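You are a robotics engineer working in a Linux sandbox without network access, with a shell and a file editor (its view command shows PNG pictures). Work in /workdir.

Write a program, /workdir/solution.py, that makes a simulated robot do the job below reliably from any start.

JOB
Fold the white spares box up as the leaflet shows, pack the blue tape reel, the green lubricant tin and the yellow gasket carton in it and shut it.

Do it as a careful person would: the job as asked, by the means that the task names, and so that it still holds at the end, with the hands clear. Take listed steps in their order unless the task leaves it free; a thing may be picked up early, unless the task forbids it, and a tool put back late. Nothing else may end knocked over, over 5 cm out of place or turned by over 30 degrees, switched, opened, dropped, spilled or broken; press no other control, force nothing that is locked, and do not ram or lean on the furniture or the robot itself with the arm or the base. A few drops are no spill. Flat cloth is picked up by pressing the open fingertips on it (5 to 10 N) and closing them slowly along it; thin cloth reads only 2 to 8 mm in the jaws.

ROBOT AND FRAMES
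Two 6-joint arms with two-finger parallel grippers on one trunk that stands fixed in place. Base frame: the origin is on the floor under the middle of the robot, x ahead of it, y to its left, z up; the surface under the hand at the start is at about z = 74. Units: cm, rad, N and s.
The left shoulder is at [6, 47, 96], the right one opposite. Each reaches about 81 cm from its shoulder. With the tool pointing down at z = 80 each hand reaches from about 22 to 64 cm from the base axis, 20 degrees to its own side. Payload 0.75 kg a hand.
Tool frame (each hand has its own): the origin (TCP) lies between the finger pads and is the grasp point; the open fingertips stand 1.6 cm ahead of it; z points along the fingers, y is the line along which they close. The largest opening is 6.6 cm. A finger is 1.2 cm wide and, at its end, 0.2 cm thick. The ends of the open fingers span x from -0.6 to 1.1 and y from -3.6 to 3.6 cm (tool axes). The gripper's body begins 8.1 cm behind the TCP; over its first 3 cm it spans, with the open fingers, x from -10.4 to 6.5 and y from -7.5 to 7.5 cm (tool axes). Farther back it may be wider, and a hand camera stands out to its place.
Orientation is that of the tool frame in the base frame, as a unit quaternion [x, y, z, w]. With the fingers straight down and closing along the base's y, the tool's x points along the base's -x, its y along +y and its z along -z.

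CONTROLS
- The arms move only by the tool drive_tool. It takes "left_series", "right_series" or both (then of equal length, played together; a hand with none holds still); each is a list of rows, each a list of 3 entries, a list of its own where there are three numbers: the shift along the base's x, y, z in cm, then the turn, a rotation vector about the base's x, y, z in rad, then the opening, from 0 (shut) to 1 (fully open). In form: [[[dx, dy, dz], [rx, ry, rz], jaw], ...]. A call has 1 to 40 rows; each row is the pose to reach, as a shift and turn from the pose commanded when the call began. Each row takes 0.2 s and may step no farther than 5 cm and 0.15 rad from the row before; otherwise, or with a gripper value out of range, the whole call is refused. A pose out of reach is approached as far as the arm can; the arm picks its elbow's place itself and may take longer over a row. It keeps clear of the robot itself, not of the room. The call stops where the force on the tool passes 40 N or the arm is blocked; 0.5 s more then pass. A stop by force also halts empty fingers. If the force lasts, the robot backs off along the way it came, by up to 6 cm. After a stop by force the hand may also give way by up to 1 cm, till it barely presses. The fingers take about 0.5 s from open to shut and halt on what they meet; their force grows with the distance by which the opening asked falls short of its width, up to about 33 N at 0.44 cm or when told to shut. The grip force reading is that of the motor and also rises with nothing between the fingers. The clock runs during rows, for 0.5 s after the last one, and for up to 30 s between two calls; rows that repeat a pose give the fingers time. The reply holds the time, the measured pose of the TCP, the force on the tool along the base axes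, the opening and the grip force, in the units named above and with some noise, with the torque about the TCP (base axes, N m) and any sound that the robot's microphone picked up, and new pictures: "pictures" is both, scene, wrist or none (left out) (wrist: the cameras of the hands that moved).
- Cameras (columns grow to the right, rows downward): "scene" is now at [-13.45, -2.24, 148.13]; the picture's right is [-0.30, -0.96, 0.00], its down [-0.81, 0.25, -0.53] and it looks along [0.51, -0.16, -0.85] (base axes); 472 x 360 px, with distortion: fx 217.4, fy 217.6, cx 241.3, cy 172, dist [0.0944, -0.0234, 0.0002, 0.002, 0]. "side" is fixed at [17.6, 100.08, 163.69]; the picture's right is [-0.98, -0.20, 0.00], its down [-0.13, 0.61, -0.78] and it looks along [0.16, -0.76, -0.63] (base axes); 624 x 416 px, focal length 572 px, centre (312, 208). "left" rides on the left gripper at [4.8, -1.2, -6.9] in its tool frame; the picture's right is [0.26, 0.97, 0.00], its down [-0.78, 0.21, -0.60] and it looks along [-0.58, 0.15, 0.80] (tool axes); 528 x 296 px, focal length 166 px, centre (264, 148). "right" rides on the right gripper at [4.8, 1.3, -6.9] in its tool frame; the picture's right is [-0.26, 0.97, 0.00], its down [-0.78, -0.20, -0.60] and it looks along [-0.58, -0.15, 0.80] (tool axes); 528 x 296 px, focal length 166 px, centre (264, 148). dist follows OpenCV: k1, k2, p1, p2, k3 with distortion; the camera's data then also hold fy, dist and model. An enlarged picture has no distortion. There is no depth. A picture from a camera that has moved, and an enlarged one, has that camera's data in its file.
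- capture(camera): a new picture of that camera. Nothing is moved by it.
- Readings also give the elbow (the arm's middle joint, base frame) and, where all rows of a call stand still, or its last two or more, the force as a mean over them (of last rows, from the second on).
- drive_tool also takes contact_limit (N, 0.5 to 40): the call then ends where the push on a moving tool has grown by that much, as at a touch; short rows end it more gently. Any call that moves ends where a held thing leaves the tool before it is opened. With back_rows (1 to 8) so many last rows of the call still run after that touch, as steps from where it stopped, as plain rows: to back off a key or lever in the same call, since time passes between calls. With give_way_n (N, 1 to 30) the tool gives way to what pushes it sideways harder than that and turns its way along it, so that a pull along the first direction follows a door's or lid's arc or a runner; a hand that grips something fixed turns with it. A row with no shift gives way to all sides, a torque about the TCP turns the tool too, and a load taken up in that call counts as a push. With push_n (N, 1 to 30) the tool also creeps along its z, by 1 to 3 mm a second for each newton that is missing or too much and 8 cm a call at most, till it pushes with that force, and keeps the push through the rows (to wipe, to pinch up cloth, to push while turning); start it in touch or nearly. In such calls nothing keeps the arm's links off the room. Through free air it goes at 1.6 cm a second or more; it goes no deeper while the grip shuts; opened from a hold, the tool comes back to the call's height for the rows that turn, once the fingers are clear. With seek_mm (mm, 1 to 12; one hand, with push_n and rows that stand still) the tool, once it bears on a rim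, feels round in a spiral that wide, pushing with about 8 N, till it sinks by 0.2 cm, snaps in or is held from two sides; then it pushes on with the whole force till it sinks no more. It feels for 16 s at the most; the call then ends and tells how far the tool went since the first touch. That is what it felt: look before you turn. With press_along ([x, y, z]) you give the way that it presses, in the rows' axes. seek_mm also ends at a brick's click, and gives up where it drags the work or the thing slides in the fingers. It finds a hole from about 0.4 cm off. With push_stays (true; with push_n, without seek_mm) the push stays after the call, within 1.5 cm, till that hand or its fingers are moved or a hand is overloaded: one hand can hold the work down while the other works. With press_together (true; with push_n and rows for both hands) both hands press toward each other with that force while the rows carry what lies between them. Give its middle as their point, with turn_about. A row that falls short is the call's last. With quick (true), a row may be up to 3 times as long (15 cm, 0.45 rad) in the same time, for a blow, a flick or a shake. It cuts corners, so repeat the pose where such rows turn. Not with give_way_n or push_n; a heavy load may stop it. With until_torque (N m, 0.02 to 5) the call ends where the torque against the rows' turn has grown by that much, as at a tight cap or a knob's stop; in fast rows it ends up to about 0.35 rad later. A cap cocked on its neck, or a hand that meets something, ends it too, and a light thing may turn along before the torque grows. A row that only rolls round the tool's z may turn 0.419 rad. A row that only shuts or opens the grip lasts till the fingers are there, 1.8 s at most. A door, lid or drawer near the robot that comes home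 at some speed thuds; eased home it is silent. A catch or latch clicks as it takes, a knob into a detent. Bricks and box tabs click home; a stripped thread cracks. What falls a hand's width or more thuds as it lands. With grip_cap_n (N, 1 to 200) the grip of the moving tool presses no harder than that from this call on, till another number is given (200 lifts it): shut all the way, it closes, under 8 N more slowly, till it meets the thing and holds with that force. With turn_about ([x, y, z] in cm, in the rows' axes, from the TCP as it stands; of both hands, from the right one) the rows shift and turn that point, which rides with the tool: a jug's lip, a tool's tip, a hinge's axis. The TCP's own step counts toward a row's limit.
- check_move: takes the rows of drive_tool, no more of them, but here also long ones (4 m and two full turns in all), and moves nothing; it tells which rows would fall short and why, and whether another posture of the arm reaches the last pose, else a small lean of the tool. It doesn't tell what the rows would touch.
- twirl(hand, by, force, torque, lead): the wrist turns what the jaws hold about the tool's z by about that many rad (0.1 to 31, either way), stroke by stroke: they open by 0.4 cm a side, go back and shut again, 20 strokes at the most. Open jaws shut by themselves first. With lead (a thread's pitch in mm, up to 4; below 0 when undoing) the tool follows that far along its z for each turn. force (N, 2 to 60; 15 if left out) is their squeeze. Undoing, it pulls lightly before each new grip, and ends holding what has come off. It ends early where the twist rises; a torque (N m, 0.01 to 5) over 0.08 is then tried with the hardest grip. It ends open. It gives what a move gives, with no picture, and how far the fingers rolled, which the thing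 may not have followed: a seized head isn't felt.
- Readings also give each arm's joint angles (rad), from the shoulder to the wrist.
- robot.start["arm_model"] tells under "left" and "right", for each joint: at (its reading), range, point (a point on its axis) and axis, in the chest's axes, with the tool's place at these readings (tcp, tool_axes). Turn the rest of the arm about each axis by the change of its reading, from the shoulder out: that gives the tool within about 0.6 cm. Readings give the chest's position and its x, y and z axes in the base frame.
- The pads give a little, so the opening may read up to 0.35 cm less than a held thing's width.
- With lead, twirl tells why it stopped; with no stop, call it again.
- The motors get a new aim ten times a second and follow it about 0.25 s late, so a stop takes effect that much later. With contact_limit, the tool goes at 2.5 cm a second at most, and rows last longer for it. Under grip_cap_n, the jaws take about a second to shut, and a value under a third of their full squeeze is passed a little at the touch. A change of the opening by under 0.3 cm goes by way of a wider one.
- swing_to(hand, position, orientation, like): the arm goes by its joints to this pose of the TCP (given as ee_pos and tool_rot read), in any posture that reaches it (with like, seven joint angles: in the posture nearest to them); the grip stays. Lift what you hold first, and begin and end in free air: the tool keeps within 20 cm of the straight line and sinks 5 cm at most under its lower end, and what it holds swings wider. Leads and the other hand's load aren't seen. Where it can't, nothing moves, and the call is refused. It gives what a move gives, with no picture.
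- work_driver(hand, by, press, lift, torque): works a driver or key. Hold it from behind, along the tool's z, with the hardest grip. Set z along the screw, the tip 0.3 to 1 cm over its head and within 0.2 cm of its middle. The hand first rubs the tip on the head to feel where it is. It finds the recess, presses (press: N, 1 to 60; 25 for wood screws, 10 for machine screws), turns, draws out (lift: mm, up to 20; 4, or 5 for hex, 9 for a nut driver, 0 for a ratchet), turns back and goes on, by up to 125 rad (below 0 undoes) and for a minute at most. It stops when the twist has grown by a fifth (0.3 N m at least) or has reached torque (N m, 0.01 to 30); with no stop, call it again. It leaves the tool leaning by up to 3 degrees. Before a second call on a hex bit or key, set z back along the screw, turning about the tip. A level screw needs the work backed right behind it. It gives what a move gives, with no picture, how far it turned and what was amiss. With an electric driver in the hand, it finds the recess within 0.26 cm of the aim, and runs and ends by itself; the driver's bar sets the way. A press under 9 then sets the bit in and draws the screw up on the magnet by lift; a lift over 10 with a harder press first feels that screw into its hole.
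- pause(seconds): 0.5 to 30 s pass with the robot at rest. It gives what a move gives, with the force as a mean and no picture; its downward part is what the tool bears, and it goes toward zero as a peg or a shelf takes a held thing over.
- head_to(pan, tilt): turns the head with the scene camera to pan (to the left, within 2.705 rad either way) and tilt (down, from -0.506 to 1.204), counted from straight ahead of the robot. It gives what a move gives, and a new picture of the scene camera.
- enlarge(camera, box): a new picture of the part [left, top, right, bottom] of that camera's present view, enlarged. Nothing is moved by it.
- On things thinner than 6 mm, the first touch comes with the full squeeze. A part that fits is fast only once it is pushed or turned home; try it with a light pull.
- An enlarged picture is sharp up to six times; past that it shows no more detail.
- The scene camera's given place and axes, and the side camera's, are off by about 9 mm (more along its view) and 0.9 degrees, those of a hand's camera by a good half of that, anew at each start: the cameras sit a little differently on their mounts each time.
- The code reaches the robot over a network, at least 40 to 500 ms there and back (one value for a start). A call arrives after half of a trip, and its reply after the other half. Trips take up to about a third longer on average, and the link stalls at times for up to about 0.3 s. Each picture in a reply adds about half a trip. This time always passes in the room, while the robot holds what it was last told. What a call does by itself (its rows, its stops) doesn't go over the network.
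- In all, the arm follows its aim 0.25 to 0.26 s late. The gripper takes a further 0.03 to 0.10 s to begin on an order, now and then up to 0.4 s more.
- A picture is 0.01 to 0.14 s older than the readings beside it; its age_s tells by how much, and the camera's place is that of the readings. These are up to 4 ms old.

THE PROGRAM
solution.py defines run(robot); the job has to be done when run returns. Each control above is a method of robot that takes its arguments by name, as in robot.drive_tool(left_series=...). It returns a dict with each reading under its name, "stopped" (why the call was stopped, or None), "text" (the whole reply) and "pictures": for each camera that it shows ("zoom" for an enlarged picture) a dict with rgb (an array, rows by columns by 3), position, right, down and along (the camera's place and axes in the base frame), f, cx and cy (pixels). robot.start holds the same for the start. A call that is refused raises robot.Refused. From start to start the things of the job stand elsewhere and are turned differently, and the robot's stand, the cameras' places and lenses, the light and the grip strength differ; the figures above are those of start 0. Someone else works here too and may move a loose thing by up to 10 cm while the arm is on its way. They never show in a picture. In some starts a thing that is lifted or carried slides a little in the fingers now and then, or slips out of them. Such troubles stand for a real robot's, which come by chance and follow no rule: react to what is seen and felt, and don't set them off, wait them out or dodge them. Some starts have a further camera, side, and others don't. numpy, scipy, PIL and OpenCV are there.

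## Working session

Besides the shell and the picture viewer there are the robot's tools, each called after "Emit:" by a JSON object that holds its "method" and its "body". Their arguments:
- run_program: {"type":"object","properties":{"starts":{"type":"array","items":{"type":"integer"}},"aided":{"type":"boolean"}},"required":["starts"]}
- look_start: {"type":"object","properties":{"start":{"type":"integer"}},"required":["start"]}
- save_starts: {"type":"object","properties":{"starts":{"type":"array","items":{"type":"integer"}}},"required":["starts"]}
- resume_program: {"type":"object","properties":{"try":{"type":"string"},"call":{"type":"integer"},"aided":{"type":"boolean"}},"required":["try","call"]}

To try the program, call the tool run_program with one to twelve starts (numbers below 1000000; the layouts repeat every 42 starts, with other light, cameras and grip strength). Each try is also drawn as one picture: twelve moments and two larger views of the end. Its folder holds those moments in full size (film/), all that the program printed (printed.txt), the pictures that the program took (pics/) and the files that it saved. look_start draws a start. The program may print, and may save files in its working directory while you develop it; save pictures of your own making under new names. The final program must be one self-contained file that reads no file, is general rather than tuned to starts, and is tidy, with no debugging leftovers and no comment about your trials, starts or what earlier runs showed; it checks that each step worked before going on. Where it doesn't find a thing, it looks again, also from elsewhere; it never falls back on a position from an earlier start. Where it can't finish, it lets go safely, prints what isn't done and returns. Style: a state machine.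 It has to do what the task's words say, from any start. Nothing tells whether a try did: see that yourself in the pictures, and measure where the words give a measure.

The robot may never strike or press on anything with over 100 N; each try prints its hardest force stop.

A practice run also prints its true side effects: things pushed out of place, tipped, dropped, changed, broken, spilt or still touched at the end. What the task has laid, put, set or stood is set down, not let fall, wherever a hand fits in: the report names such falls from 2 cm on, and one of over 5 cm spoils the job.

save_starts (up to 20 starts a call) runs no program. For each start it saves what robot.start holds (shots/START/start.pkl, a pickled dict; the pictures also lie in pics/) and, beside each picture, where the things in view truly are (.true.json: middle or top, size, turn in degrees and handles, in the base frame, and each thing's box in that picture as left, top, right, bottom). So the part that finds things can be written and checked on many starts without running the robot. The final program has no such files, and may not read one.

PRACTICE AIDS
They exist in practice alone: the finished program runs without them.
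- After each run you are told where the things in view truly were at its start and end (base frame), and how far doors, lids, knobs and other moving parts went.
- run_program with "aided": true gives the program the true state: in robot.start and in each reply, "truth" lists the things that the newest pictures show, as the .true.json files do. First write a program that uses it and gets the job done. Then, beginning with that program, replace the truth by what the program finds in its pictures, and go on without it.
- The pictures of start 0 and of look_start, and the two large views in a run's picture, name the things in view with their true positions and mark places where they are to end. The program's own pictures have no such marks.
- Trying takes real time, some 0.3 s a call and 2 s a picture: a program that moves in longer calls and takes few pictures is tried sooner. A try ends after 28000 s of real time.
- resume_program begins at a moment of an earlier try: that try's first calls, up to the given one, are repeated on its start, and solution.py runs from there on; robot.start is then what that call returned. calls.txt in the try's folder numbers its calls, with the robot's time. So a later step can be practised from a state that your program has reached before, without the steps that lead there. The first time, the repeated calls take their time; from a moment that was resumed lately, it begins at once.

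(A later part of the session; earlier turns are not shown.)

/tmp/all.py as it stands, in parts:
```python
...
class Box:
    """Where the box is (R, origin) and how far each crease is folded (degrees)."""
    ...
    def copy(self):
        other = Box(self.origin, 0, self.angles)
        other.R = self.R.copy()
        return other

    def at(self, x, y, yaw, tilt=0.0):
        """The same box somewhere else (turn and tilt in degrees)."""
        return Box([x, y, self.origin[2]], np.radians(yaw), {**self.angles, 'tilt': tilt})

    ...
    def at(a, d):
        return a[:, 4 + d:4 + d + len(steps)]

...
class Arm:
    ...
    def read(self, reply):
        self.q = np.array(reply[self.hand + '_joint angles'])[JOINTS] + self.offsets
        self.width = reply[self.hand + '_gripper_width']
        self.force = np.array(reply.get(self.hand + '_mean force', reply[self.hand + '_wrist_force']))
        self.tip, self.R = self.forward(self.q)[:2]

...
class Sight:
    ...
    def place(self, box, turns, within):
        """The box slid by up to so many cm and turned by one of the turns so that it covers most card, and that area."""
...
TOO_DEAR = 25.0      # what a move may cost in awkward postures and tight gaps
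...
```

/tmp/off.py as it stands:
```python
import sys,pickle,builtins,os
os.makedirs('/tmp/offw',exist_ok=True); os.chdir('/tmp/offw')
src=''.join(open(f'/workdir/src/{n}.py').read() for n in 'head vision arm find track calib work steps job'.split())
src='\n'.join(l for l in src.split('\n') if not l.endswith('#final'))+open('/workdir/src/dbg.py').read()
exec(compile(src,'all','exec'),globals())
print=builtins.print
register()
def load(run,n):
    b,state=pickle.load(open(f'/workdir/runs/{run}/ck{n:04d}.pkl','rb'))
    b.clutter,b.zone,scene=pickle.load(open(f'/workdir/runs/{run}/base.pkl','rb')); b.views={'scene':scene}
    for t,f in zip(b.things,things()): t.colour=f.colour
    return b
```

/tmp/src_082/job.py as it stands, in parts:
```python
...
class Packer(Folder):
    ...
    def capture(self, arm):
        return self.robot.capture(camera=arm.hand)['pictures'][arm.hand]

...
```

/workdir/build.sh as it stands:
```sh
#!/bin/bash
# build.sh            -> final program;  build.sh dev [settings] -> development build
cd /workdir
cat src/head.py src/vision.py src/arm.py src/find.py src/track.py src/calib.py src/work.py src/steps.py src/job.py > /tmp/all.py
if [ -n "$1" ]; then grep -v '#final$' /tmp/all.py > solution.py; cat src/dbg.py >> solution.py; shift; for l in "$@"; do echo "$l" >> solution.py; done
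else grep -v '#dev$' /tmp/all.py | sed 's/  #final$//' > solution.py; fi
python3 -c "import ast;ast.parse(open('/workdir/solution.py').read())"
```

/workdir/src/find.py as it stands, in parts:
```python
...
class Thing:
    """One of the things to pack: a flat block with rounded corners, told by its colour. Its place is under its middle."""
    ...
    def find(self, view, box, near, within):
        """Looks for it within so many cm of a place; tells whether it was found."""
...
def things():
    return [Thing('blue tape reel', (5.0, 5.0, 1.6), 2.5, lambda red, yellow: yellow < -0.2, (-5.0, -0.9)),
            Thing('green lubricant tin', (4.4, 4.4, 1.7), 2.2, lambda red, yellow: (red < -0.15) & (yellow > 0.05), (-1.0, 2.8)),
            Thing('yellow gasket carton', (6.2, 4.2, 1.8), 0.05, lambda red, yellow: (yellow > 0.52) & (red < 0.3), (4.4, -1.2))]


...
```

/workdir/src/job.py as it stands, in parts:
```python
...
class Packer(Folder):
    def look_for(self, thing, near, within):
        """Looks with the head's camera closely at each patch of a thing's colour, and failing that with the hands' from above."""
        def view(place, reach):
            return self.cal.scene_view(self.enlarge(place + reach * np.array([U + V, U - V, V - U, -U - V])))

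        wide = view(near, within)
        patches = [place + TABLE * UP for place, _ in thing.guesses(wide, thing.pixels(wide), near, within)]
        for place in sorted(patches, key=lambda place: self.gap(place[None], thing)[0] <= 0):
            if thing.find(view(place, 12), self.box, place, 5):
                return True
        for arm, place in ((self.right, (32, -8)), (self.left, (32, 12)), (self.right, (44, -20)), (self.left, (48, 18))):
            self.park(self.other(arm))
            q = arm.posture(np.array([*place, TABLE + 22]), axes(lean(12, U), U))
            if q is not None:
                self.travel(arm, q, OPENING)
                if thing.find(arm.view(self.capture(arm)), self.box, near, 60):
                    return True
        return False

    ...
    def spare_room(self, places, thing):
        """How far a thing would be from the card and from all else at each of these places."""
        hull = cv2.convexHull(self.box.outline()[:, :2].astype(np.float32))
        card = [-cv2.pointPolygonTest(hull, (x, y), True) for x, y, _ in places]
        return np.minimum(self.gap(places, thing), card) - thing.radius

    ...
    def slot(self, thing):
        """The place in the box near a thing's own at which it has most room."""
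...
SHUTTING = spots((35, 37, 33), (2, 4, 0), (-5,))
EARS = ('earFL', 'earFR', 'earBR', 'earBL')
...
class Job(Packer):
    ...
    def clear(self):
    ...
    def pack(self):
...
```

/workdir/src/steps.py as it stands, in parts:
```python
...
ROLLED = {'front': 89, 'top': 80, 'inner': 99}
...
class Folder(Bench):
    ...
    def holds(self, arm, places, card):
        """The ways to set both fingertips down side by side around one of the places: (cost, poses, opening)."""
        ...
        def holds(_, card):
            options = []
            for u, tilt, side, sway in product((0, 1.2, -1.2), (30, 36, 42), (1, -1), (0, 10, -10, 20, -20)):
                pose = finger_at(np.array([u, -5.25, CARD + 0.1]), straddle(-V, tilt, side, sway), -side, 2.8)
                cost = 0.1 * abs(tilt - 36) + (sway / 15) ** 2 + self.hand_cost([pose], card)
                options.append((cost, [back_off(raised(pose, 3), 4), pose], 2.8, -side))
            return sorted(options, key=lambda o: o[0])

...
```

```bash
cd /workdir; python3 - <<'E'
p='/workdir/src/job.py'; s=open(p).read()
s=s.replace("if thing.find(arm.view(self.capture(arm)), self.box, near, 60):","if thing.find(arm.view(self.capture(arm)), self.box, np.array(place), 34):")
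open(p,'w').write(s)
E
cat > /tmp/p.py <<'E'
exec(open('/tmp/off.py').read())
import glob
from multiprocessing import Pool
class Got(Exception): pass
ANG=dict(dict.fromkeys(('sideL','sideR')+EARS,90),**ROLLED,back=42,lid=8,wingL=95,wingR=95,flap=55)
def sim(a):
    run,seeds=a
    n=int(sorted(glob.glob(f'/workdir/runs/{run}/ck*.pkl'))[1][-8:-4]); b=load(run,n); out=[]; R=[]
    globals()['print']=lambda *a,**k:None
    def park(*a): raise Got()
    b.park=park
    def do(step):
        try:
            for _ in step: pass
        except Got:
            tb=sys.exc_info()[2]; L={}
            while tb: L.update(tb.tb_frame.f_locals) if tb.tb_frame.f_code.co_name in('move','slide','fetch') else 0; tb=tb.tb_next
            th=L['thing']
            if 'force' in L: th.place=th.place+L['way']; out.append(f"F{L['arm'].hand[0]}{th.place.round()[:2]}")
            else: th.place=L['place']; th.yaw+=L['spin']; th.inside=b.box.holds(th.place); out.append(f"{th.name[0]}{L['arm'].hand[0]}{th.place.round()[:2]}{L['cost']:.0f}")
    b.do=do
    def loop(f,goal,k):
        b.too_dear=TOO_DEAR; x=0
        for i in range(k):
            try:
                if f()==goal: return True
                b.too_dear=TOO_DEAR; x=0
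            except NoWay:
                out.append('x'); b.too_dear=min(3*b.too_dear,9*TOO_DEAR); x+=1
                if x>2: return False
    loop(b.clear,'sides',18)
    base=[(t.place.copy(),t.yaw) for t in b.things]
    b.box=Box(b.box.origin,0,ANG).at(*SHUTTING[0])
    Thing.find=lambda s,*a:True
    for seed in seeds:
        rng=np.random.default_rng(seed); out.clear()
        for t,(p,y) in zip(b.things,base): t.place,t.yaw,t.inside=p.copy(),y,False
        k=seed%3; t=b.things[k]
        if seed==99: t.place=np.array([52.8,-47.4,t.place[2]])
        else:
            a=rng.uniform(0,6.28,200); pl=t.place+np.c_[np.cos(a),np.sin(a),0*a]*rng.uniform(5,10,(200,1))
            pl=pl[(b.spare_room(pl,t)>1.0)&(pl[:,0]>24)]
            if len(pl): t.place=pl[0]
            t.yaw+=rng.uniform(-0.5,0.5)
        for o in b.things[:k]: o.place=b.slot(o); o.inside=True
        st=(t.name[0],t.place.round()[:2].tolist(),round(np.degrees(t.yaw)))
        ok=loop(lambda:(b.pack(),t.inside)[1],True,8)
        R.append(('ok  ' if ok else 'FAIL',run,seed,st,' '.join(out)))
    return R
runs=['115_start2','115_start16','115_start155','115_start11','115_start3','115_start14']
jobs=[(r,[99]*(r=='115_start2')+list(range(6))) for r in runs]
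with Pool(2) as p:
    for R in p.imap_unordered(sim,jobs,1):
        for r in R: builtins.print(*r[:4],r[4][:150],flush=True)
E
time timeout 280 python3 /tmp/p.py
```

```text
ok   115_start16 0 ('b', [26.0, -36.0], -67) br[30.  2.]2
ok   115_start16 1 ('g', [50.0, -27.0], 12) gr[34.  5.]13
ok   115_start16 2 ('y', [35.0, -47.0], 81) yr[39.  0.]7
ok   115_start16 3 ('b', [26.0, -37.0], -57) br[30.  2.]2
ok   115_start16 4 ('g', [61.0, -40.0], -28) x gr[50. -6.]33 gr[34.  5.]2
ok   115_start16 5 ('y', [34.0, -45.0], 46) yr[39.  0.]9
ok   115_start2 99 ('b', [53.0, -47.0], -59) br[ 44. -10.]12 br[30.  2.]1
ok   115_start2 0 ('b', [55.0, -46.0], -76) x br[ 44. -10.]66 br[30.  2.]1
ok   115_start2 1 ('g', [29.0, -39.0], 98) x x gr[34.  5.]76
ok   115_start2 2 ('y', [60.0, -4.0], 33) yr[ 34. -10.]10 yr[39.  0.]1
ok   115_start2 3 ('b', [53.0, -43.0], -66) br[30.  2.]14
ok   115_start2 4 ('g', [26.0, -43.0], 58) x gr[ 35. -12.]27 gr[34.  5.]2
ok   115_start2 5 ('y', [59.0, -7.0], -3) yr[39.  0.]7
ok   115_start155 0 ('b', [61.0, -44.0], -15) br[ 46. -10.]17 br[30.  2.]1
ok   115_start155 1 ('g', [26.0, -39.0], -44) gr[34.  5.]4
ok   115_start155 2 ('y', [60.0, -2.0], 178) Fr[54. -6.] yr[39.  0.]3
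ok   115_start155 3 ('b', [59.0, -42.0], -5) br[30.  2.]4
ok   115_start155 4 ('g', [25.0, -39.0], -84) gr[34.  5.]4
ok   115_start155 5 ('y', [59.0, -6.0], 143) Fr[52. -7.] yr[39.  0.]5
ok   115_start11 0 ('b', [48.0, -9.0], -33) br[30.  2.]1
ok   115_start11 1 ('g', [36.0, -10.0], -7) gr[34.  5.]2
ok   115_start11 2 ('y', [57.0, -7.0], 96) yr[39.  0.]9
ok   115_start11 3 ('b', [49.0, -7.0], -23) br[30.  2.]2
ok   115_start11 4 ('g', [40.0, -19.0], -46) gr[34.  5.]2
ok   115_start11 5 ('y', [56.0, -10.0], 61) yr[39.  0.]3
ok   115_start14 0 ('b', [27.0, -12.0], 21) br[30.  2.]1
ok   115_start14 1 ('g', [55.0, -17.0], 19) gr[34.  5.]1
ok   115_start14 2 ('y', [39.0, -10.0], 91) yr[39.  0.]1
ok   115_start14 3 ('b', [35.0, -13.0], 31) br[30.  2.]0
ok   115_start14 4 ('g', [57.0, -18.0], -21) gr[34.  5.]1
ok   115_start14 5 ('y', [38.0, -13.0], 56) yr[39.  0.]1
ok   115_start3 0 ('b', [57.0, -12.0], -69) br[30.  2.]3
ok   115_start3 1 ('g', [36.0, -10.0], 43) gr[34.  5.]2
ok   115_start3 2 ('y', [27.0, -43.0], 35) yr[39.  0.]2
ok   115_start3 3 ('b', [65.0, -13.0], -59) br[ 38. -14.]7 br[30.  2.]0
ok   115_start3 4 ('g', [40.0, -19.0], 3) gr[34.  5.]2
ok   115_start3 5 ('y', [25.0, -41.0], 0) yr[39.  0.]21
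real	0m18.454s
user	0m35.033s
sys	0m0.202s
```

```bash
cd /workdir; ./build.sh && diff /tmp/final_116.py solution.py; cp solution.py /tmp/final_117.py; rm -rf /tmp/src_117; cp -r src /tmp/src_117; grep -c "#dev\|#final\|open(\|pickle" solution.py; awk 'length>140' solution.py | wc -l; python3 -c "import solution; print('imports')"; rm -rf __pycache__; df -h /workdir | tail -1
```

```text
637a638
> SEARCH_Y = (MAP_Y[0] - 13, MAP_Y[1])      # a thing that was put aside may be moved off the map
641,642c642,643
< def map_points(height):
<     x, y = np.meshgrid(np.arange(*MAP_X, MAP_STEP), np.arange(*MAP_Y, MAP_STEP), indexing='ij')
---
> def map_points(height, across=MAP_Y):
>     x, y = np.meshgrid(np.arange(*MAP_X, MAP_STEP), np.arange(*across, MAP_STEP), indexing='ij')
714c715
<         points = map_points(TABLE + 0.8 * self.size[2])
---
>         points = map_points(TABLE + 0.8 * self.size[2], SEARCH_Y)
2034c2035
<                 if thing.find(arm.view(self.capture(arm)), self.box, near, 60):
---
>                 if thing.find(arm.view(self.capture(arm)), self.box, np.array(place), 34):
2292c2293
<         if thing.place is None and not self.look_for(thing, np.array([44, -8, TABLE]), 42):
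---
>         if thing.place is None and not self.look_for(thing, np.array([44, -11, TABLE]), 45):
0
0
imports
/dev/vda        252G  5.7G   76G   7% /
```

```bash
cd /workdir; cmp solution.py /tmp/final_117.py && echo "solution.py is the new build"; ls -d runs/117* 2>/dev/null
```

```text
solution.py is the new build
```

Emit:
{"method": "run_program", "body": {"starts": [170,226,213,221,215,219,229,233,240,243,247,210], "aided": false}}

```text
start 170: the program ran to its end; ended at 2054 s after 995 calls; force stops 6, the hardest at 45 N; side effects: none; picture: runs/117_start170/film.png
truly, at the start (base frame, cm): white spares box middle [27.7, 19.2, 74.1], turned -116.0 degrees; blue tape reel middle [26.0, -0.3, 74.8], turned -98.0 degrees; white spares box inside top [27.8, 19.1, 74.3], turned -116.0 degrees; green lubricant tin middle [54.5, -3.4, 74.9], turned -78.0 degrees; yellow gasket carton middle [38.0, -4.3, 74.9], turned -177.0 degrees; black diffuser middle [31.1, -19.2, 75.2], turned -90.0 degrees; black diffuser middle [22.3, -19.2, 75.2], turned -90.0 degrees; white spares box right back ear middle [30.0, 5.5, 74.1], turned to 0.0 degrees (shut 90.0, open 0.0); white spares box right lid wing middle [37.5, 3.0, 74.1], turned to 0.0 degrees (shut 90.0, open 0.0); blue valve cap middle [46.8, 46.8, 75.7], turned -90.0 degrees; black diffuser middle [39.9, -19.2, 75.2], turned -90.0 degrees; blue valve cap middle [40.0, 46.8, 75.7], turned -90.0 degrees; white spares box right side middle [22.7, 9.0, 74.1], turned to 0.0 degrees (shut 90.0, open 0.0); white spares box left back ear middle [39.8, 25.8, 74.1], turned to 0.0 degrees (shut 90.0, open 0.0); white spares box left lid wing middle [46.4, 21.5, 74.1], turned to 0.0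 degrees (shut 90.0, open 0.0); blue valve cap middle [46.8, 53.2, 75.7], turned -90.0 degrees
truly, at the end (base frame, cm): white spares box middle [34.3, 1.7, 74.1], turned -6.0 degrees; blue tape reel middle [29.1, 2.5, 75.1], turned 67.0 degrees; white spares box inside top [34.3, 1.9, 74.3], turned -6.0 degrees; green lubricant tin middle [33.5, 5.0, 75.1], turned -131.0 degrees; yellow gasket carton middle [38.1, 0.5, 75.2], turned -6.0 degrees; cream impeller middle [31.1, -28.0, 75.0], turned -73.0 degrees; black thumb knob middle [32.8, 46.8, 74.9], turned -90.0 degrees; blue valve cap middle [40.0, 46.8, 75.7], turned -90.0 degrees; cream impeller middle [39.9, -28.0, 75.0], turned -56.0 degrees; cream impeller middle [22.3, -28.0, 75.0], turned -90.0 degrees; clamp bridge middle [25.8, 50.0, 74.7], turned 0.0 degrees; black diffuser middle [31.1, -19.2, 75.2], turned -90.0 degrees; black thumb knob middle [32.8, 53.2, 74.9], turned -90.0 degrees; blue valve cap middle [46.8, 46.8, 75.7], turned -90.0 degrees; blue valve cap middle [40.0, 53.2, 75.7], turned -90.0 degrees; black diffuser middle [39.9, -19.2, 75.2], turned -90.0 degrees
truly, parts that move: white spares box right back ear turns from 90 (shut) to 0 (open) degrees: 0 at the start, -71.8 to 151.2 on the way, 89.3 at the end; white spares box right lid wing turns from 90 (shut) to 0 (open) degrees: 0 at the start, 0 to 166.5 on the way, 96.2 at the end; white spares box right side turns from 90 (shut) to 0 (open) degrees: 0 at the start, 0 to 158.6 on the way, 89.9 at the end; white spares box left back ear turns from 90 (shut) to 0 (open) degrees: 0 at the start, -75.3 to 152.8 on the way, 89.3 at the end; white spares box left lid wing turns from 90 (shut) to 0 (open) degrees: 0 at the start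, -0.2 to 163.1 on the way, 94.2 at the end; white spares box right front ear turns from 90 (shut) to 0 (open) degrees: -0 at the start, -71.8 to 157.7 on the way, 89.5 at the end; white spares box back wall turns from 90 (shut) to 0 (open) degrees: -0 at the start, -0.2 to 90.6 on the way, 87.2 at the end; white spares box left front ear turns from 90 (shut) to 0 (open) degrees: -0 at the start, -75.3 to 158.5 on the way, 89.5 at the end
The box is folded, packed and shut.

start 226: the program ran to its end; ended at 2017 s after 921 calls; force stops 1, the hardest at 40 N; side effects: none; picture: runs/117_start226/film.png
truly, at the start (base frame, cm): white spares box middle [30.3, 27.7, 74.1], turned -81.0 degrees; blue tape reel middle [27.8, 4.7, 74.8], turned -117.0 degrees; white spares box inside top [30.4, 27.7, 74.3], turned -81.0 degrees; green lubricant tin middle [56.5, 4.7, 74.9], turned 93.0 degrees; yellow gasket carton middle [39.1, 8.1, 74.9], turned -109.0 degrees; white spares box left side middle [28.5, 38.9, 74.1], turned to 0.0 degrees (shut 90.0, open 0.0); white spares box left back ear middle [36.4, 40.1, 74.1], turned to 0.0 degrees (shut 90.0, open 0.0); white spares box left front ear middle [20.3, 37.6, 74.1], turned to -0.0 degrees (shut 90.0, open 0.0); white spares box back wall middle [38.2, 29.0, 74.1], turned to -0.0 degrees (shut 90.0, open 0.0); black thumb knob middle [37.8, 51.8, 74.9], turned -90.0 degrees; white spares box front wall middle [22.3, 26.5, 74.1], turned to -0.0 degrees (shut 90.0, open 0.0); white spares box left lid wing middle [44.4, 40.4, 74.1], turned to 0.0 degrees (shut 90.0, open 0.0); clamp bridge middle [30.8, 55.0, 74.7], turned 0.0 degrees; clamp bridge middle [25.3, 55.0, 74.7], turned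 0.0 degrees; white spares box wall top middle [19.8, 26.1, 74.1], turned to -0.0 degrees (shut 90.0, open 0.0); blue valve cap middle [45.0, 51.8, 75.7], turned -90.0 degrees
truly, at the end (base frame, cm): white spares box middle [34.2, 0.5, 74.1], turned -3.0 degrees; blue tape reel middle [29.1, -0.3, 75.1], turned 154.0 degrees; white spares box inside top [34.2, 0.7, 74.3], turned -3.0 degrees; green lubricant tin middle [32.9, 2.5, 75.1], turned 63.0 degrees; yellow gasket carton middle [38.7, -1.2, 75.2], turned -1.0 degrees; cream impeller middle [36.1, -23.0, 75.0], turned -73.0 degrees; cream impeller middle [27.3, -23.0, 75.0], turned -90.0 degrees; black thumb knob middle [37.8, 51.8, 74.9], turned -90.0 degrees; clamp bridge middle [30.8, 55.0, 74.7], turned 0.0 degrees; blue valve cap middle [45.0, 51.8, 75.7], turned -90.0 degrees; clamp bridge middle [25.3, 55.0, 74.7], turned 0.0 degrees; cream impeller middle [44.9, -23.0, 75.0], turned -56.0 degrees; black diffuser middle [36.1, -14.2, 75.2], turned -90.0 degrees; black diffuser middle [27.3, -14.2, 75.2], turned -90.0 degrees; black thumb knob middle [37.8, 58.2, 74.9], turned -90.0 degrees; blue valve cap middle [45.0, 58.2, 75.7], turned -90.0 degrees
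truly, parts that move: white spares box left side turns from 90 (shut) to 0 (open) degrees: 0 at the start, -0.1 to 156.8 on the way, 89.2 at the end; white spares box left back ear turns from 90 (shut) to 0 (open) degrees: 0 at the start, -66.1 to 158.2 on the way, 89.3 at the end; white spares box left front ear turns from 90 (shut) to 0 (open) degrees: -0 at the start, -66.1 to 157.5 on the way, 89.5 at the end; white spares box back wall turns from 90 (shut) to 0 (open) degrees: -0 at the start, -0.7 to 90.7 on the way, 87.1 at the end; white spares box front wall turns from 90 (shut) to 0 (open) degrees: -0 at the start, -0.5 to 90.7 on the way, 89.3 at the end; white spares box left lid wing turns from 90 (shut) to 0 (open) degrees: 0 at the start, -0.2 to 162.1 on the way, 93.2 at the end; white spares box wall top turns from 90 (shut) to 0 (open) degrees: -0 at the start, -1.4 to 98.3 on the way, 90.6 at the end; white spares box lid turns from 90 (shut) to 0 (open) degrees: -0 at the start, -0.9 to 93.6 on the way, 93.5 at the end
The box is folded, packed and shut.

start 213: the program ran to its end; ended at 1794 s after 941 calls; force stops 0; side effects: none; picture: runs/117_start213/film.png
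truly, at the start (base frame, cm): white spares box middle [32.8, 17.7, 74.1], turned -125.0 degrees; blue tape reel middle [57.0, -2.9, 74.8], turned -54.0 degrees; white spares box inside top [32.9, 17.6, 74.3], turned -125.0 degrees; green lubricant tin middle [48.5, -11.7, 74.9], turned 4.0 degrees; yellow gasket carton middle [31.1, -4.1, 74.9], turned -154.0 degrees; black diffuser middle [27.3, -24.2, 75.2], turned -90.0 degrees; white spares box front wall middle [26.1, 22.3, 74.1], turned to -0.0 degrees (shut 90.0, open 0.0); white spares box wall top middle [24.1, 23.8, 74.1], turned to -0.0 degrees (shut 90.0, open 0.0); white spares box back wall middle [39.4, 13.1, 74.1], turned to -0.0 degrees (shut 90.0, open 0.0); black diffuser middle [36.1, -24.2, 75.2], turned -90.0 degrees; white spares box right side middle [26.3, 8.4, 74.1], turned to 0.0 degrees (shut 90.0, open 0.0); white spares box inner wall middle [22.1, 25.2, 74.1], turned to -0.0 degrees (shut 90.0, open 0.0); white spares box right front ear middle [19.5, 13.2, 74.1], turned to -0.0 degrees (shut 90.0, open 0.0); white spares box left side middle [39.2, 27.0, 74.1], turned to 0.0 degrees (shut 90.0, open 0.0); white spares box right back ear middle [32.9, 3.9, 74.1], turned to 0.0 degrees (shut 90.0, open 0.0); white spares box left front ear middle [32.4, 31.7, 74.1], turned to -0.0 degrees (shut 90.0, open 0.0)
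truly, at the end (base frame, cm): white spares box middle [34.2, 0.0, 74.1], turned -8.0 degrees; blue tape reel middle [29.4, 1.1, 75.1], turned 74.0 degrees; white spares box inside top [34.2, 0.2, 74.3], turned -8.0 degrees; green lubricant tin middle [33.9, 3.3, 75.1], turned -66.0 degrees; yellow gasket carton middle [38.5, -1.9, 75.2], turned 172.0 degrees; cream impeller middle [36.1, -33.0, 75.0], turned -73.0 degrees; cream impeller middle [27.3, -33.0, 75.0], turned -90.0 degrees; black thumb knob middle [37.8, 41.8, 74.9], turned -90.0 degrees; black diffuser middle [36.1, -24.2, 75.2], turned -90.0 degrees; clamp bridge middle [30.8, 45.0, 74.7], turned 0.0 degrees; black diffuser middle [27.3, -24.2, 75.2], turned -90.0 degrees; clamp bridge middle [25.3, 45.0, 74.7], turned 0.0 degrees; blue valve cap middle [45.0, 41.8, 75.7], turned -90.0 degrees; black thumb knob middle [37.8, 48.2, 74.9], turned -90.0 degrees; cream impeller middle [44.9, -33.0, 75.0], turned -56.0 degrees; black diffuser middle [44.9, -24.2, 75.2], turned -90.0 degrees
truly, parts that move: white spares box front wall turns from 90 (shut) to 0 (open) degrees: -0 at the start, -0.3 to 90.7 on the way, 89.3 at the end; white spares box wall top turns from 90 (shut) to 0 (open) degrees: -0 at the start, -0 to 97.6 on the way, 86.5 at the end; white spares box back wall turns from 90 (shut) to 0 (open) degrees: -0 at the start, -0.5 to 90.6 on the way, 87.1 at the end; white spares box right side turns from 90 (shut) to 0 (open) degrees: 0 at the start, -0.1 to 159.1 on the way, 91.3 at the end; white spares box inner wall turns from 90 (shut) to 0 (open) degrees: -0 at the start, -0.1 to 106.3 on the way, 92.5 at the end; white spares box right front ear turns from 90 (shut) to 0 (open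) degrees: -0 at the start, -73.6 to 160.3 on the way, 89.6 at the end; white spares box left side turns from 90 (shut) to 0 (open) degrees: 0 at the start, 0 to 159.6 on the way, 91.4 at the end; white spares box right back ear turns from 90 (shut) to 0 (open) degrees: 0 at the start, -73.5 to 155.6 on the way, 89.4 at the end
The box is folded, packed and shut.

start 221: the program ran to its end; ended at 1672 s after 863 calls; force stops 0; side effects: none; picture: runs/117_start221/film.png
truly, at the start (base frame, cm): white spares box middle [31.6, 15.2, 74.1], turned -51.0 degrees; blue tape reel middle [37.3, -7.3, 74.8], turned -149.0 degrees; white spares box inside top [31.7, 15.4, 74.3], turned -51.0 degrees; green lubricant tin middle [54.7, 4.9, 74.9], turned 111.0 degrees; yellow gasket carton middle [50.3, -3.8, 74.9], turned -81.0 degrees; white spares box back wall middle [37.9, 20.3, 74.1], turned to -0.0 degrees (shut 90.0, open 0.0); white spares box lid middle [43.8, 25.1, 74.1], turned to -0.0 degrees (shut 90.0, open 0.0); white spares box left back ear middle [30.8, 29.1, 74.1], turned to 0.0 degrees (shut 90.0, open 0.0); white spares box left lid wing middle [37.5, 33.2, 74.1], turned to 0.0 degrees (shut 90.0, open 0.0); white spares box right front ear middle [32.3, 1.3, 74.1], turned to -0.0 degrees (shut 90.0, open 0.0); white spares box right back ear middle [44.9, 11.5, 74.1], turned to 0.0 degrees (shut 90.0, open 0.0); white spares box left side middle [24.5, 24.1, 74.1], turned to 0.0 degrees (shut 90.0, open 0.0); white spares box right lid wing middle [50.4, 17.2, 74.1], turned to 0.0 degrees (shut 90.0, open 0.0); white spares box right side middle [38.7, 6.4, 74.1], turned to 0.0 degrees (shut 90.0, open 0.0); white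 spares box lid flap middle [49.3, 29.5, 74.1], turned to 0.0 degrees (shut 90.0, open 0.0); white spares box front wall middle [25.3, 10.2, 74.1], turned to -0.0 degrees (shut 90.0, open 0.0)
truly, at the end (base frame, cm): white spares box middle [35.6, 1.2, 74.1], turned -7.0 degrees; blue tape reel middle [30.6, 1.6, 75.1], turned -166.0 degrees; white spares box inside top [35.6, 1.4, 74.3], turned -7.0 degrees; green lubricant tin middle [35.1, 4.5, 75.1], turned -60.0 degrees; yellow gasket carton middle [39.7, -0.2, 75.2], turned 173.0 degrees; cream impeller middle [36.1, -33.0, 75.0], turned -73.0 degrees; black thumb knob middle [37.8, 41.8, 74.9], turned -90.0 degrees; cream impeller middle [27.3, -33.0, 75.0], turned -90.0 degrees; clamp bridge middle [30.8, 45.0, 74.7], turned 0.0 degrees; black diffuser middle [36.1, -24.2, 75.2], turned -90.0 degrees; black diffuser middle [27.3, -24.2, 75.2], turned -90.0 degrees; clamp bridge middle [25.3, 45.0, 74.7], turned 0.0 degrees; blue valve cap middle [45.0, 41.8, 75.7], turned -90.0 degrees; black thumb knob middle [37.8, 48.2, 74.9], turned -90.0 degrees; cream impeller middle [44.9, -33.0, 75.0], turned -56.0 degrees; blue valve cap middle [45.0, 48.2, 75.7], turned -90.0 degrees
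truly, parts that move: white spares box back wall turns from 90 (shut) to 0 (open) degrees: -0 at the start, -0.2 to 90.6 on the way, 87.1 at the end; white spares box lid turns from 90 (shut) to 0 (open) degrees: -0 at the start, -0.4 to 94 on the way, 94 at the end; white spares box left back ear turns from 90 (shut) to 0 (open) degrees: 0 at the start, -70.4 to 154.5 on the way, 89.4 at the end; white spares box left lid wing turns from 90 (shut) to 0 (open) degrees: 0 at the start, 0 to 160.6 on the way, 92.4 at the end; white spares box right front ear turns from 90 (shut) to 0 (open) degrees: -0 at the start, -74.4 to 157.8 on the way, 89.6 at the end; white spares box right back ear turns from 90 (shut) to 0 (open) degrees: 0 at the start, -74.3 to 156.1 on the way, 89.4 at the end; white spares box left side turns from 90 (shut) to 0 (open) degrees: 0 at the start, 0 to 158.2 on the way, 90.9 at the end; white spares box right lid wing turns from 90 (shut) to 0 (open) degrees: 0 at the start, 0 to 167.8 on the way, 97 at the end
The box is folded, packed and shut.

start 215: the program ran to its end; ended at 2061 s after 959 calls; force stops 0; side effects: none; picture: runs/117_start215/film.png
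truly, at the start (base frame, cm): white spares box middle [33.5, 28.4, 74.1], turned -73.0 degrees; blue tape reel middle [50.4, 8.7, 74.8], turned 58.0 degrees; white spares box inside top [33.6, 28.5, 74.3], turned -73.0 degrees; green lubricant tin middle [39.1, 7.2, 74.9], turned 12.0 degrees; yellow gasket carton middle [32.6, -0.7, 74.9], turned -38.0 degrees; black diffuser middle [31.1, -14.2, 75.2], turned -90.0 degrees; black diffuser middle [22.3, -14.2, 75.2], turned -90.0 degrees; white spares box right front ear middle [28.9, 15.1, 74.1], turned to -0.0 degrees (shut 90.0, open 0.0); blue valve cap middle [40.0, 51.8, 75.7], turned -90.0 degrees; black diffuser middle [39.9, -14.2, 75.2], turned -90.0 degrees; white spares box left back ear middle [37.7, 41.6, 74.1], turned to 0.0 degrees (shut 90.0, open 0.0); black thumb knob middle [32.8, 51.8, 74.9], turned -90.0 degrees; blue valve cap middle [46.8, 51.8, 75.7], turned -90.0 degrees; white spares box right side middle [36.8, 17.6, 74.1], turned to 0.0 degrees (shut 90.0, open 0.0); white spares box left side middle [30.1, 39.2, 74.1], turned to 0.0 degrees (shut 90.0, open 0.0); white spares box left lid wing middle [45.5, 43.0, 74.1], turned to 0.0 degrees (shut 90.0, open 0.0)
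truly, at the end (base frame, cm): white spares box middle [33.9, 3.1, 74.1], turned -6.0 degrees; blue tape reel middle [29.0, 3.5, 75.1], turned 25.0 degrees; white spares box inside top [33.9, 3.3, 74.3], turned -6.0 degrees; green lubricant tin middle [33.3, 6.3, 75.1], turned -179.0 degrees; yellow gasket carton middle [37.7, 1.7, 75.2], turned -7.0 degrees; cream impeller middle [31.1, -23.0, 75.0], turned -73.0 degrees; black thumb knob middle [32.8, 51.8, 74.9], turned -90.0 degrees; blue valve cap middle [40.0, 51.8, 75.7], turned -90.0 degrees; cream impeller middle [39.9, -23.0, 75.0], turned -56.0 degrees; cream impeller middle [22.3, -23.0, 75.0], turned -90.0 degrees; clamp bridge middle [25.8, 55.0, 74.7], turned 0.0 degrees; blue valve cap middle [46.8, 51.8, 75.7], turned -90.0 degrees; black diffuser middle [31.1, -14.2, 75.2], turned -90.0 degrees; black thumb knob middle [32.8, 58.2, 74.9], turned -90.0 degrees; blue valve cap middle [40.0, 58.2, 75.7], turned -90.0 degrees; clamp bridge middle [20.3, 55.0, 74.7], turned 0.0 degrees
truly, parts that move: white spares box right front ear turns from 90 (shut) to 0 (open) degrees: -0 at the start, -72.4 to 160.9 on the way, 89.6 at the end; white spares box left back ear turns from 90 (shut) to 0 (open) degrees: 0 at the start, -72.2 to 157.5 on the way, 89.4 at the end; white spares box right side turns from 90 (shut) to 0 (open) degrees: 0 at the start, 0 to 158.8 on the way, 91.5 at the end; white spares box left side turns from 90 (shut) to 0 (open) degrees: 0 at the start, 0 to 158.7 on the way, 91 at the end; white spares box left lid wing turns from 90 (shut) to 0 (open) degrees: 0 at the start, 0 to 157.7 on the way, 90.6 at the end; white spares box inner wall turns from 90 (shut) to 0 (open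) degrees: 0 at the start, 0 to 106.2 on the way, 89.8 at the end; white spares box wall top turns from 90 (shut) to 0 (open) degrees: -0 at the start, -0.4 to 98.4 on the way, 89.2 at the end; white spares box right back ear turns from 90 (shut) to 0 (open) degrees: 0 at the start, -72.3 to 153.4 on the way, 89.4 at the end
Could not pack the things: the yellow gasket carton is not where it was
The box is folded, packed and shut.

start 219: the program ran to its end; ended at 2037 s after 1023 calls; force stops 2, the hardest at 41 N; side effects: none; picture: runs/117_start219/film.png
truly, at the start (base frame, cm): white spares box middle [26.7, 20.2, 74.1], turned -79.0 degrees; blue tape reel middle [31.4, -0.1, 74.8], turned 138.0 degrees; white spares box inside top [26.9, 20.3, 74.3], turned -79.0 degrees; green lubricant tin middle [50.3, 8.0, 74.9], turned -45.0 degrees; yellow gasket carton middle [42.4, 0.0, 74.9], turned 90.0 degrees; black diffuser middle [31.1, -19.2, 75.2], turned -90.0 degrees; black diffuser middle [39.9, -19.2, 75.2], turned -90.0 degrees; white spares box right side middle [28.9, 9.1, 74.1], turned to 0.0 degrees (shut 90.0, open 0.0); white spares box right back ear middle [36.8, 10.7, 74.1], turned to 0.0 degrees (shut 90.0, open 0.0); blue valve cap middle [40.0, 46.8, 75.7], turned -90.0 degrees; black diffuser middle [22.3, -19.2, 75.2], turned -90.0 degrees; black thumb knob middle [32.8, 46.8, 74.9], turned -90.0 degrees; black diffuser middle [48.7, -19.2, 75.2], turned -90.0 degrees; white spares box left back ear middle [32.4, 32.9, 74.1], turned to 0.0 degrees (shut 90.0, open 0.0); white spares box left lid wing middle [40.3, 33.4, 74.1], turned to 0.0 degrees (shut 90.0, open 0.0); white spares box right front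 ear middle [20.8, 7.6, 74.1], turned to -0.0 degrees (shut 90.0, open 0.0)
truly, at the end (base frame, cm): white spares box middle [34.1, 1.6, 74.1], turned -10.0 degrees; blue tape reel middle [29.5, 2.6, 75.1], turned 62.0 degrees; white spares box inside top [34.2, 1.7, 74.3], turned -10.0 degrees; green lubricant tin middle [34.1, 4.5, 75.1], turned -135.0 degrees; yellow gasket carton middle [38.4, 0.0, 75.2], turned -9.0 degrees; black thumb knob middle [32.8, 46.8, 74.9], turned -90.0 degrees; cream impeller middle [31.1, -28.0, 75.0], turned -73.0 degrees; blue valve cap middle [40.0, 46.8, 75.7], turned -90.0 degrees; clamp bridge middle [25.8, 50.0, 74.7], turned 0.0 degrees; cream impeller middle [39.9, -28.0, 75.0], turned -56.0 degrees; cream impeller middle [22.3, -28.0, 75.0], turned -90.0 degrees; black thumb knob middle [32.8, 53.2, 74.9], turned -90.0 degrees; black diffuser middle [31.1, -19.2, 75.2], turned -90.0 degrees; blue valve cap middle [40.0, 53.2, 75.7], turned -90.0 degrees; clamp bridge middle [20.3, 50.0, 74.7], turned 0.0 degrees; blue valve cap middle [46.8, 46.8, 75.7], turned -90.0 degrees
truly, parts that move: white spares box right side turns from 90 (shut) to 0 (open) degrees: 0 at the start, 0 to 158.3 on the way, 91.1 at the end; white spares box right back ear turns from 90 (shut) to 0 (open) degrees: 0 at the start, -70.9 to 154.6 on the way, 89.4 at the end; white spares box left back ear turns from 90 (shut) to 0 (open) degrees: 0 at the start, -75.6 to 154.3 on the way, 89.4 at the end; white spares box left lid wing turns from 90 (shut) to 0 (open) degrees: 0 at the start, -0.1 to 160 on the way, 92 at the end; white spares box right front ear turns from 90 (shut) to 0 (open) degrees: -0 at the start, -70.9 to 159.6 on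 the way, 89.6 at the end; white spares box right lid wing turns from 90 (shut) to 0 (open) degrees: 0 at the start, 0 to 160.5 on the way, 92.1 at the end; white spares box left side turns from 90 (shut) to 0 (open) degrees: 0 at the start, -0.1 to 159.8 on the way, 91.2 at the end; white spares box back wall turns from 90 (shut) to 0 (open) degrees: -0 at the start, -0.2 to 90.6 on the way, 87.2 at the end
The box is folded, packed and shut.

start 229: the program ran to its end; ended at 2155 s after 1011 calls; force stops 2, the hardest at 40 N; side effects: none; picture: runs/117_start229/film.png
truly, at the start (base frame, cm): white spares box middle [37.6, 15.1, 74.1], turned -96.0 degrees; blue tape reel middle [34.3, -8.6, 74.8], turned 19.0 degrees; white spares box inside top [37.7, 15.0, 74.3], turned -96.0 degrees; green lubricant tin middle [55.9, -4.4, 74.9], turned 64.0 degrees; yellow gasket carton middle [45.2, -10.5, 74.9], turned 121.0 degrees; white spares box left side middle [38.8, 26.3, 74.1], turned to 0.0 degrees (shut 90.0, open 0.0); white spares box front wall middle [29.5, 16.0, 74.1], turned to -0.0 degrees (shut 90.0, open 0.0); white spares box back wall middle [45.6, 14.2, 74.1], turned to -0.0 degrees (shut 90.0, open 0.0); white spares box wall top middle [27.1, 16.2, 74.1], turned to -0.0 degrees (shut 90.0, open 0.0); white spares box left front ear middle [30.6, 27.2, 74.1], turned to -0.0 degrees (shut 90.0, open 0.0); white spares box left back ear middle [46.8, 25.4, 74.1], turned to 0.0 degrees (shut 90.0, open 0.0); white spares box inner wall middle [24.6, 16.5, 74.1], turned to 0.0 degrees (shut 90.0, open 0.0); white spares box right side middle [36.3, 3.8, 74.1], turned to 0.0 degrees (shut 90.0, open 0.0); white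 spares box lid middle [53.1, 13.3, 74.1], turned to -0.0 degrees (shut 90.0, open 0.0); black thumb knob middle [37.8, 36.8, 74.9], turned -90.0 degrees; white spares box right front ear middle [28.1, 4.8, 74.1], turned to -0.0 degrees (shut 90.0, open 0.0)
truly, at the end (base frame, cm): white spares box middle [34.7, 1.9, 74.1], turned -7.0 degrees; blue tape reel middle [29.8, 2.0, 75.1], turned -14.0 degrees; white spares box inside top [34.7, 2.1, 74.3], turned -7.0 degrees; green lubricant tin middle [33.9, 5.4, 75.1], turned -37.0 degrees; yellow gasket carton middle [38.9, 0.3, 75.2], turned 173.0 degrees; clamp bridge middle [30.8, 40.0, 74.7], turned 0.0 degrees; black diffuser middle [36.1, -29.2, 75.2], turned -90.0 degrees; black thumb knob middle [37.8, 36.8, 74.9], turned -90.0 degrees; black diffuser middle [27.3, -29.2, 75.2], turned -90.0 degrees; clamp bridge middle [25.3, 40.0, 74.7], turned 0.0 degrees; black thumb knob middle [37.8, 43.2, 74.9], turned -90.0 degrees; cream impeller middle [36.1, -38.0, 75.0], turned -73.0 degrees; cream impeller middle [27.3, -38.0, 75.0], turned -90.0 degrees; blue valve cap middle [45.0, 36.8, 75.7], turned -90.0 degrees; blue valve cap middle [45.0, 43.2, 75.7], turned -90.0 degrees; black diffuser middle [44.9, -29.2, 75.2], turned -90.0 degrees
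truly, parts that move: white spares box left side turns from 90 (shut) to 0 (open) degrees: 0 at the start, 0 to 160 on the way, 90.4 at the end; white spares box front wall turns from 90 (shut) to 0 (open) degrees: -0 at the start, -0.2 to 90.7 on the way, 89.3 at the end; white spares box back wall turns from 90 (shut) to 0 (open) degrees: -0 at the start, -0.3 to 90.6 on the way, 87.2 at the end; white spares box wall top turns from 90 (shut) to 0 (open) degrees: -0 at the start, -0 to 98 on the way, 88.4 at the end; white spares box left front ear turns from 90 (shut) to 0 (open) degrees: -0 at the start, -76.5 to 155.9 on the way, 89.6 at the end; white spares box left back ear turns from 90 (shut) to 0 (open) degrees: 0 at the start, -76.4 to 150.1 on the way, 89.4 at the end; white spares box inner wall turns from 90 (shut) to 0 (open) degrees: 0 at the start, 0 to 107.5 on the way, 90.7 at the end; white spares box right side turns from 90 (shut) to 0 (open) degrees: 0 at the start, 0 to 158.6 on the way, 91.1 at the end
The box is folded, packed and shut.

start 233: the program ran to its end; ended at 1819 s after 857 calls; force stops 0; side effects: none; picture: runs/117_start233/film.png
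truly, at the start (base frame, cm): white spares box middle [44.7, 30.0, 74.1], turned -61.0 degrees; blue tape reel middle [47.7, 9.7, 74.8], turned 6.0 degrees; white spares box inside top [44.9, 30.1, 74.3], turned -61.0 degrees; green lubricant tin middle [43.4, -3.1, 74.9], turned 106.0 degrees; yellow gasket carton middle [58.8, 12.7, 74.9], turned 0.0 degrees; black diffuser middle [32.3, -14.2, 75.2], turned -90.0 degrees; black diffuser middle [41.1, -14.2, 75.2], turned -90.0 degrees; white spares box right front ear middle [43.0, 16.1, 74.1], turned to -0.0 degrees (shut 90.0, open 0.0); white spares box left front ear middle [32.0, 35.8, 74.1], turned to -0.0 degrees (shut 90.0, open 0.0); white spares box inner wall middle [33.4, 23.6, 74.1], turned to 0.0 degrees (shut 90.0, open 0.0); cream impeller middle [32.3, -23.0, 75.0], turned -90.0 degrees; white spares box left side middle [39.2, 39.8, 74.1], turned to 0.0 degrees (shut 90.0, open 0.0); black diffuser middle [49.9, -14.2, 75.2], turned -90.0 degrees; white spares box wall top middle [35.5, 24.8, 74.1], turned to -0.0 degrees (shut 90.0, open 0.0); white spares box front wall middle [37.7, 26.0, 74.1], turned to -0.0 degrees (shut 90.0, open 0.0); cream impeller middle [41.1, -23.0, 75.0], turned -73.0 degrees
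truly, at the end (base frame, cm): white spares box middle [34.3, 3.1, 74.1], turned -5.0 degrees; blue tape reel middle [29.5, 3.0, 75.1], turned -82.0 degrees; white spares box inside top [34.3, 3.3, 74.3], turned -5.0 degrees; green lubricant tin middle [33.3, 6.4, 75.1], turned -151.0 degrees; yellow gasket carton middle [38.4, 2.2, 75.2], turned -3.0 degrees; cream impeller middle [32.3, -23.0, 75.0], turned -90.0 degrees; cream impeller middle [41.1, -23.0, 75.0], turned -73.0 degrees; clamp bridge middle [30.3, 55.0, 74.7], turned 0.0 degrees; clamp bridge middle [35.8, 55.0, 74.7], turned 0.0 degrees; black thumb knob middle [42.8, 51.8, 74.9], turned -90.0 degrees; black diffuser middle [32.3, -14.3, 75.2], turned -91.0 degrees; cream impeller middle [49.9, -23.0, 75.0], turned -56.0 degrees; black diffuser middle [40.6, -12.8, 75.2], turned -93.0 degrees; blue valve cap middle [50.0, 51.8, 75.7], turned -90.0 degrees; black thumb knob middle [42.8, 58.2, 74.9], turned -90.0 degrees; black diffuser middle [49.9, -14.2, 75.2], turned -90.0 degrees
truly, parts that move: white spares box right front ear turns from 90 (shut) to 0 (open) degrees: -0 at the start, -71.4 to 157.6 on the way, 89.6 at the end; white spares box left front ear turns from 90 (shut) to 0 (open) degrees: -0 at the start, -72.8 to 156.2 on the way, 89.6 at the end; white spares box inner wall turns from 90 (shut) to 0 (open) degrees: 0 at the start, -0.2 to 107.8 on the way, 89.5 at the end; white spares box left side turns from 90 (shut) to 0 (open) degrees: 0 at the start, 0 to 158.9 on the way, 91.6 at the end; white spares box wall top turns from 90 (shut) to 0 (open) degrees: -0 at the start, -0.3 to 98.8 on the way, 89.5 at the end; white spares box front wall turns from 90 (shut) to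 0 (open) degrees: -0 at the start, -0.3 to 90.7 on the way, 89.3 at the end; white spares box left back ear turns from 90 (shut) to 0 (open) degrees: 0 at the start, -72.8 to 152.2 on the way, 89.4 at the end; white spares box right side turns from 90 (shut) to 0 (open) degrees: 0 at the start, 0 to 158.4 on the way, 90.6 at the end
Could not clear the work place: the green lubricant tin was not gripped
Could not pack the things: the green lubricant tin slipped out of the fingers
The box is folded, packed and shut.

start 240: the program ran to its end; ended at 2373 s after 1195 calls; force stops 1, the hardest at 47 N; side effects: none; picture: runs/117_start240/film.png
truly, at the start (base frame, cm): white spares box middle [30.2, 22.5, 74.1], turned -96.0 degrees; blue tape reel middle [35.8, -3.4, 74.8], turned -123.0 degrees; white spares box inside top [30.4, 22.5, 74.3], turned -96.0 degrees; green lubricant tin middle [54.9, 6.7, 74.9], turned -146.0 degrees; yellow gasket carton middle [52.6, -3.1, 74.9], turned -22.0 degrees; white spares box left back ear middle [39.3, 32.9, 74.1], turned to 0.0 degrees (shut 90.0, open 0.0); white spares box left side middle [31.3, 33.8, 74.1], turned to 0.0 degrees (shut 90.0, open 0.0); white spares box back wall middle [38.2, 21.7, 74.1], turned to -0.0 degrees (shut 90.0, open 0.0); white spares box left lid wing middle [47.0, 31.2, 74.1], turned to 0.0 degrees (shut 90.0, open 0.0); white spares box lid middle [45.7, 21.0, 74.1], turned to -0.0 degrees (shut 90.0, open 0.0); white spares box left front ear middle [23.0, 34.6, 74.1], turned to -0.0 degrees (shut 90.0, open 0.0); white spares box front wall middle [22.1, 23.3, 74.1], turned to -0.0 degrees (shut 90.0, open 0.0); black thumb knob middle [37.8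, 46.8, 74.9], turned -90.0 degrees; black diffuser middle [27.3, -19.2, 75.2], turned -90.0 degrees; blue valve cap middle [45.0, 46.8, 75.7], turned -90.0 degrees; white spares box wall top middle [19.7, 23.5, 74.1], turned to -0.0 degrees (shut 90.0, open 0.0)
truly, at the end (base frame, cm): white spares box middle [34.8, 2.4, 74.1], turned -6.0 degrees; blue tape reel middle [30.4, 3.1, 75.1], turned -155.0 degrees; white spares box inside top [34.8, 2.5, 74.3], turned -6.0 degrees; green lubricant tin middle [35.3, 5.3, 76.0], turned 111.0 degrees; yellow gasket carton middle [39.4, 1.3, 75.2], turned -4.0 degrees; cream impeller middle [36.1, -28.0, 75.0], turned -73.0 degrees; cream impeller middle [27.3, -28.0, 75.0], turned -90.0 degrees; black thumb knob middle [37.8, 46.8, 74.9], turned -90.0 degrees; clamp bridge middle [30.8, 50.0, 74.7], turned 0.0 degrees; blue valve cap middle [45.0, 46.8, 75.7], turned -90.0 degrees; clamp bridge middle [25.3, 50.0, 74.7], turned 0.0 degrees; black diffuser middle [36.1, -19.2, 75.2], turned -90.0 degrees; cream impeller middle [44.9, -28.0, 75.0], turned -56.0 degrees; black diffuser middle [27.3, -19.2, 75.2], turned -90.0 degrees; black thumb knob middle [37.8, 53.2, 74.9], turned -90.0 degrees; blue valve cap middle [45.0, 53.2, 75.7], turned -90.0 degrees
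truly, parts that move: white spares box left back ear turns from 90 (shut) to 0 (open) degrees: 0 at the start, -73.9 to 154.5 on the way, 89.4 at the end; white spares box left side turns from 90 (shut) to 0 (open) degrees: 0 at the start, 0 to 159.2 on the way, 91.5 at the end; white spares box back wall turns from 90 (shut) to 0 (open) degrees: -0 at the start, -0.3 to 90.6 on the way, 87.1 at the end; white spares box left lid wing turns from 90 (shut) to 0 (open) degrees: 0 at the start, -0.2 to 162.1 on the way, 93.8 at the end; white spares box lid turns from 90 (shut) to 0 (open) degrees: -0 at the start, -0.7 to 93 on the way, 93 at the end; white spares box left front ear turns from 90 (shut) to 0 (open) degrees: -0 at the start, -73.9 to 155.9 on the way, 89.6 at the end; white spares box front wall turns from 90 (shut) to 0 (open) degrees: -0 at the start, -0.2 to 90.7 on the way, 89.4 at the end; white spares box wall top turns from 90 (shut) to 0 (open) degrees: -0 at the start, -0.1 to 86.2 on the way, 80.6 at the end
Could not roll the front wall home: something was in the way to roll the front wall
Could not pack the things: the yellow gasket carton has moved
Could not pack the things: the yellow gasket carton has moved
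The box is folded, packed and shut.

start 243: the program ran to its end; ended at 1965 s after 993 calls; force stops 1, the hardest at 42 N; side effects: none; picture: runs/117_start243/film.png
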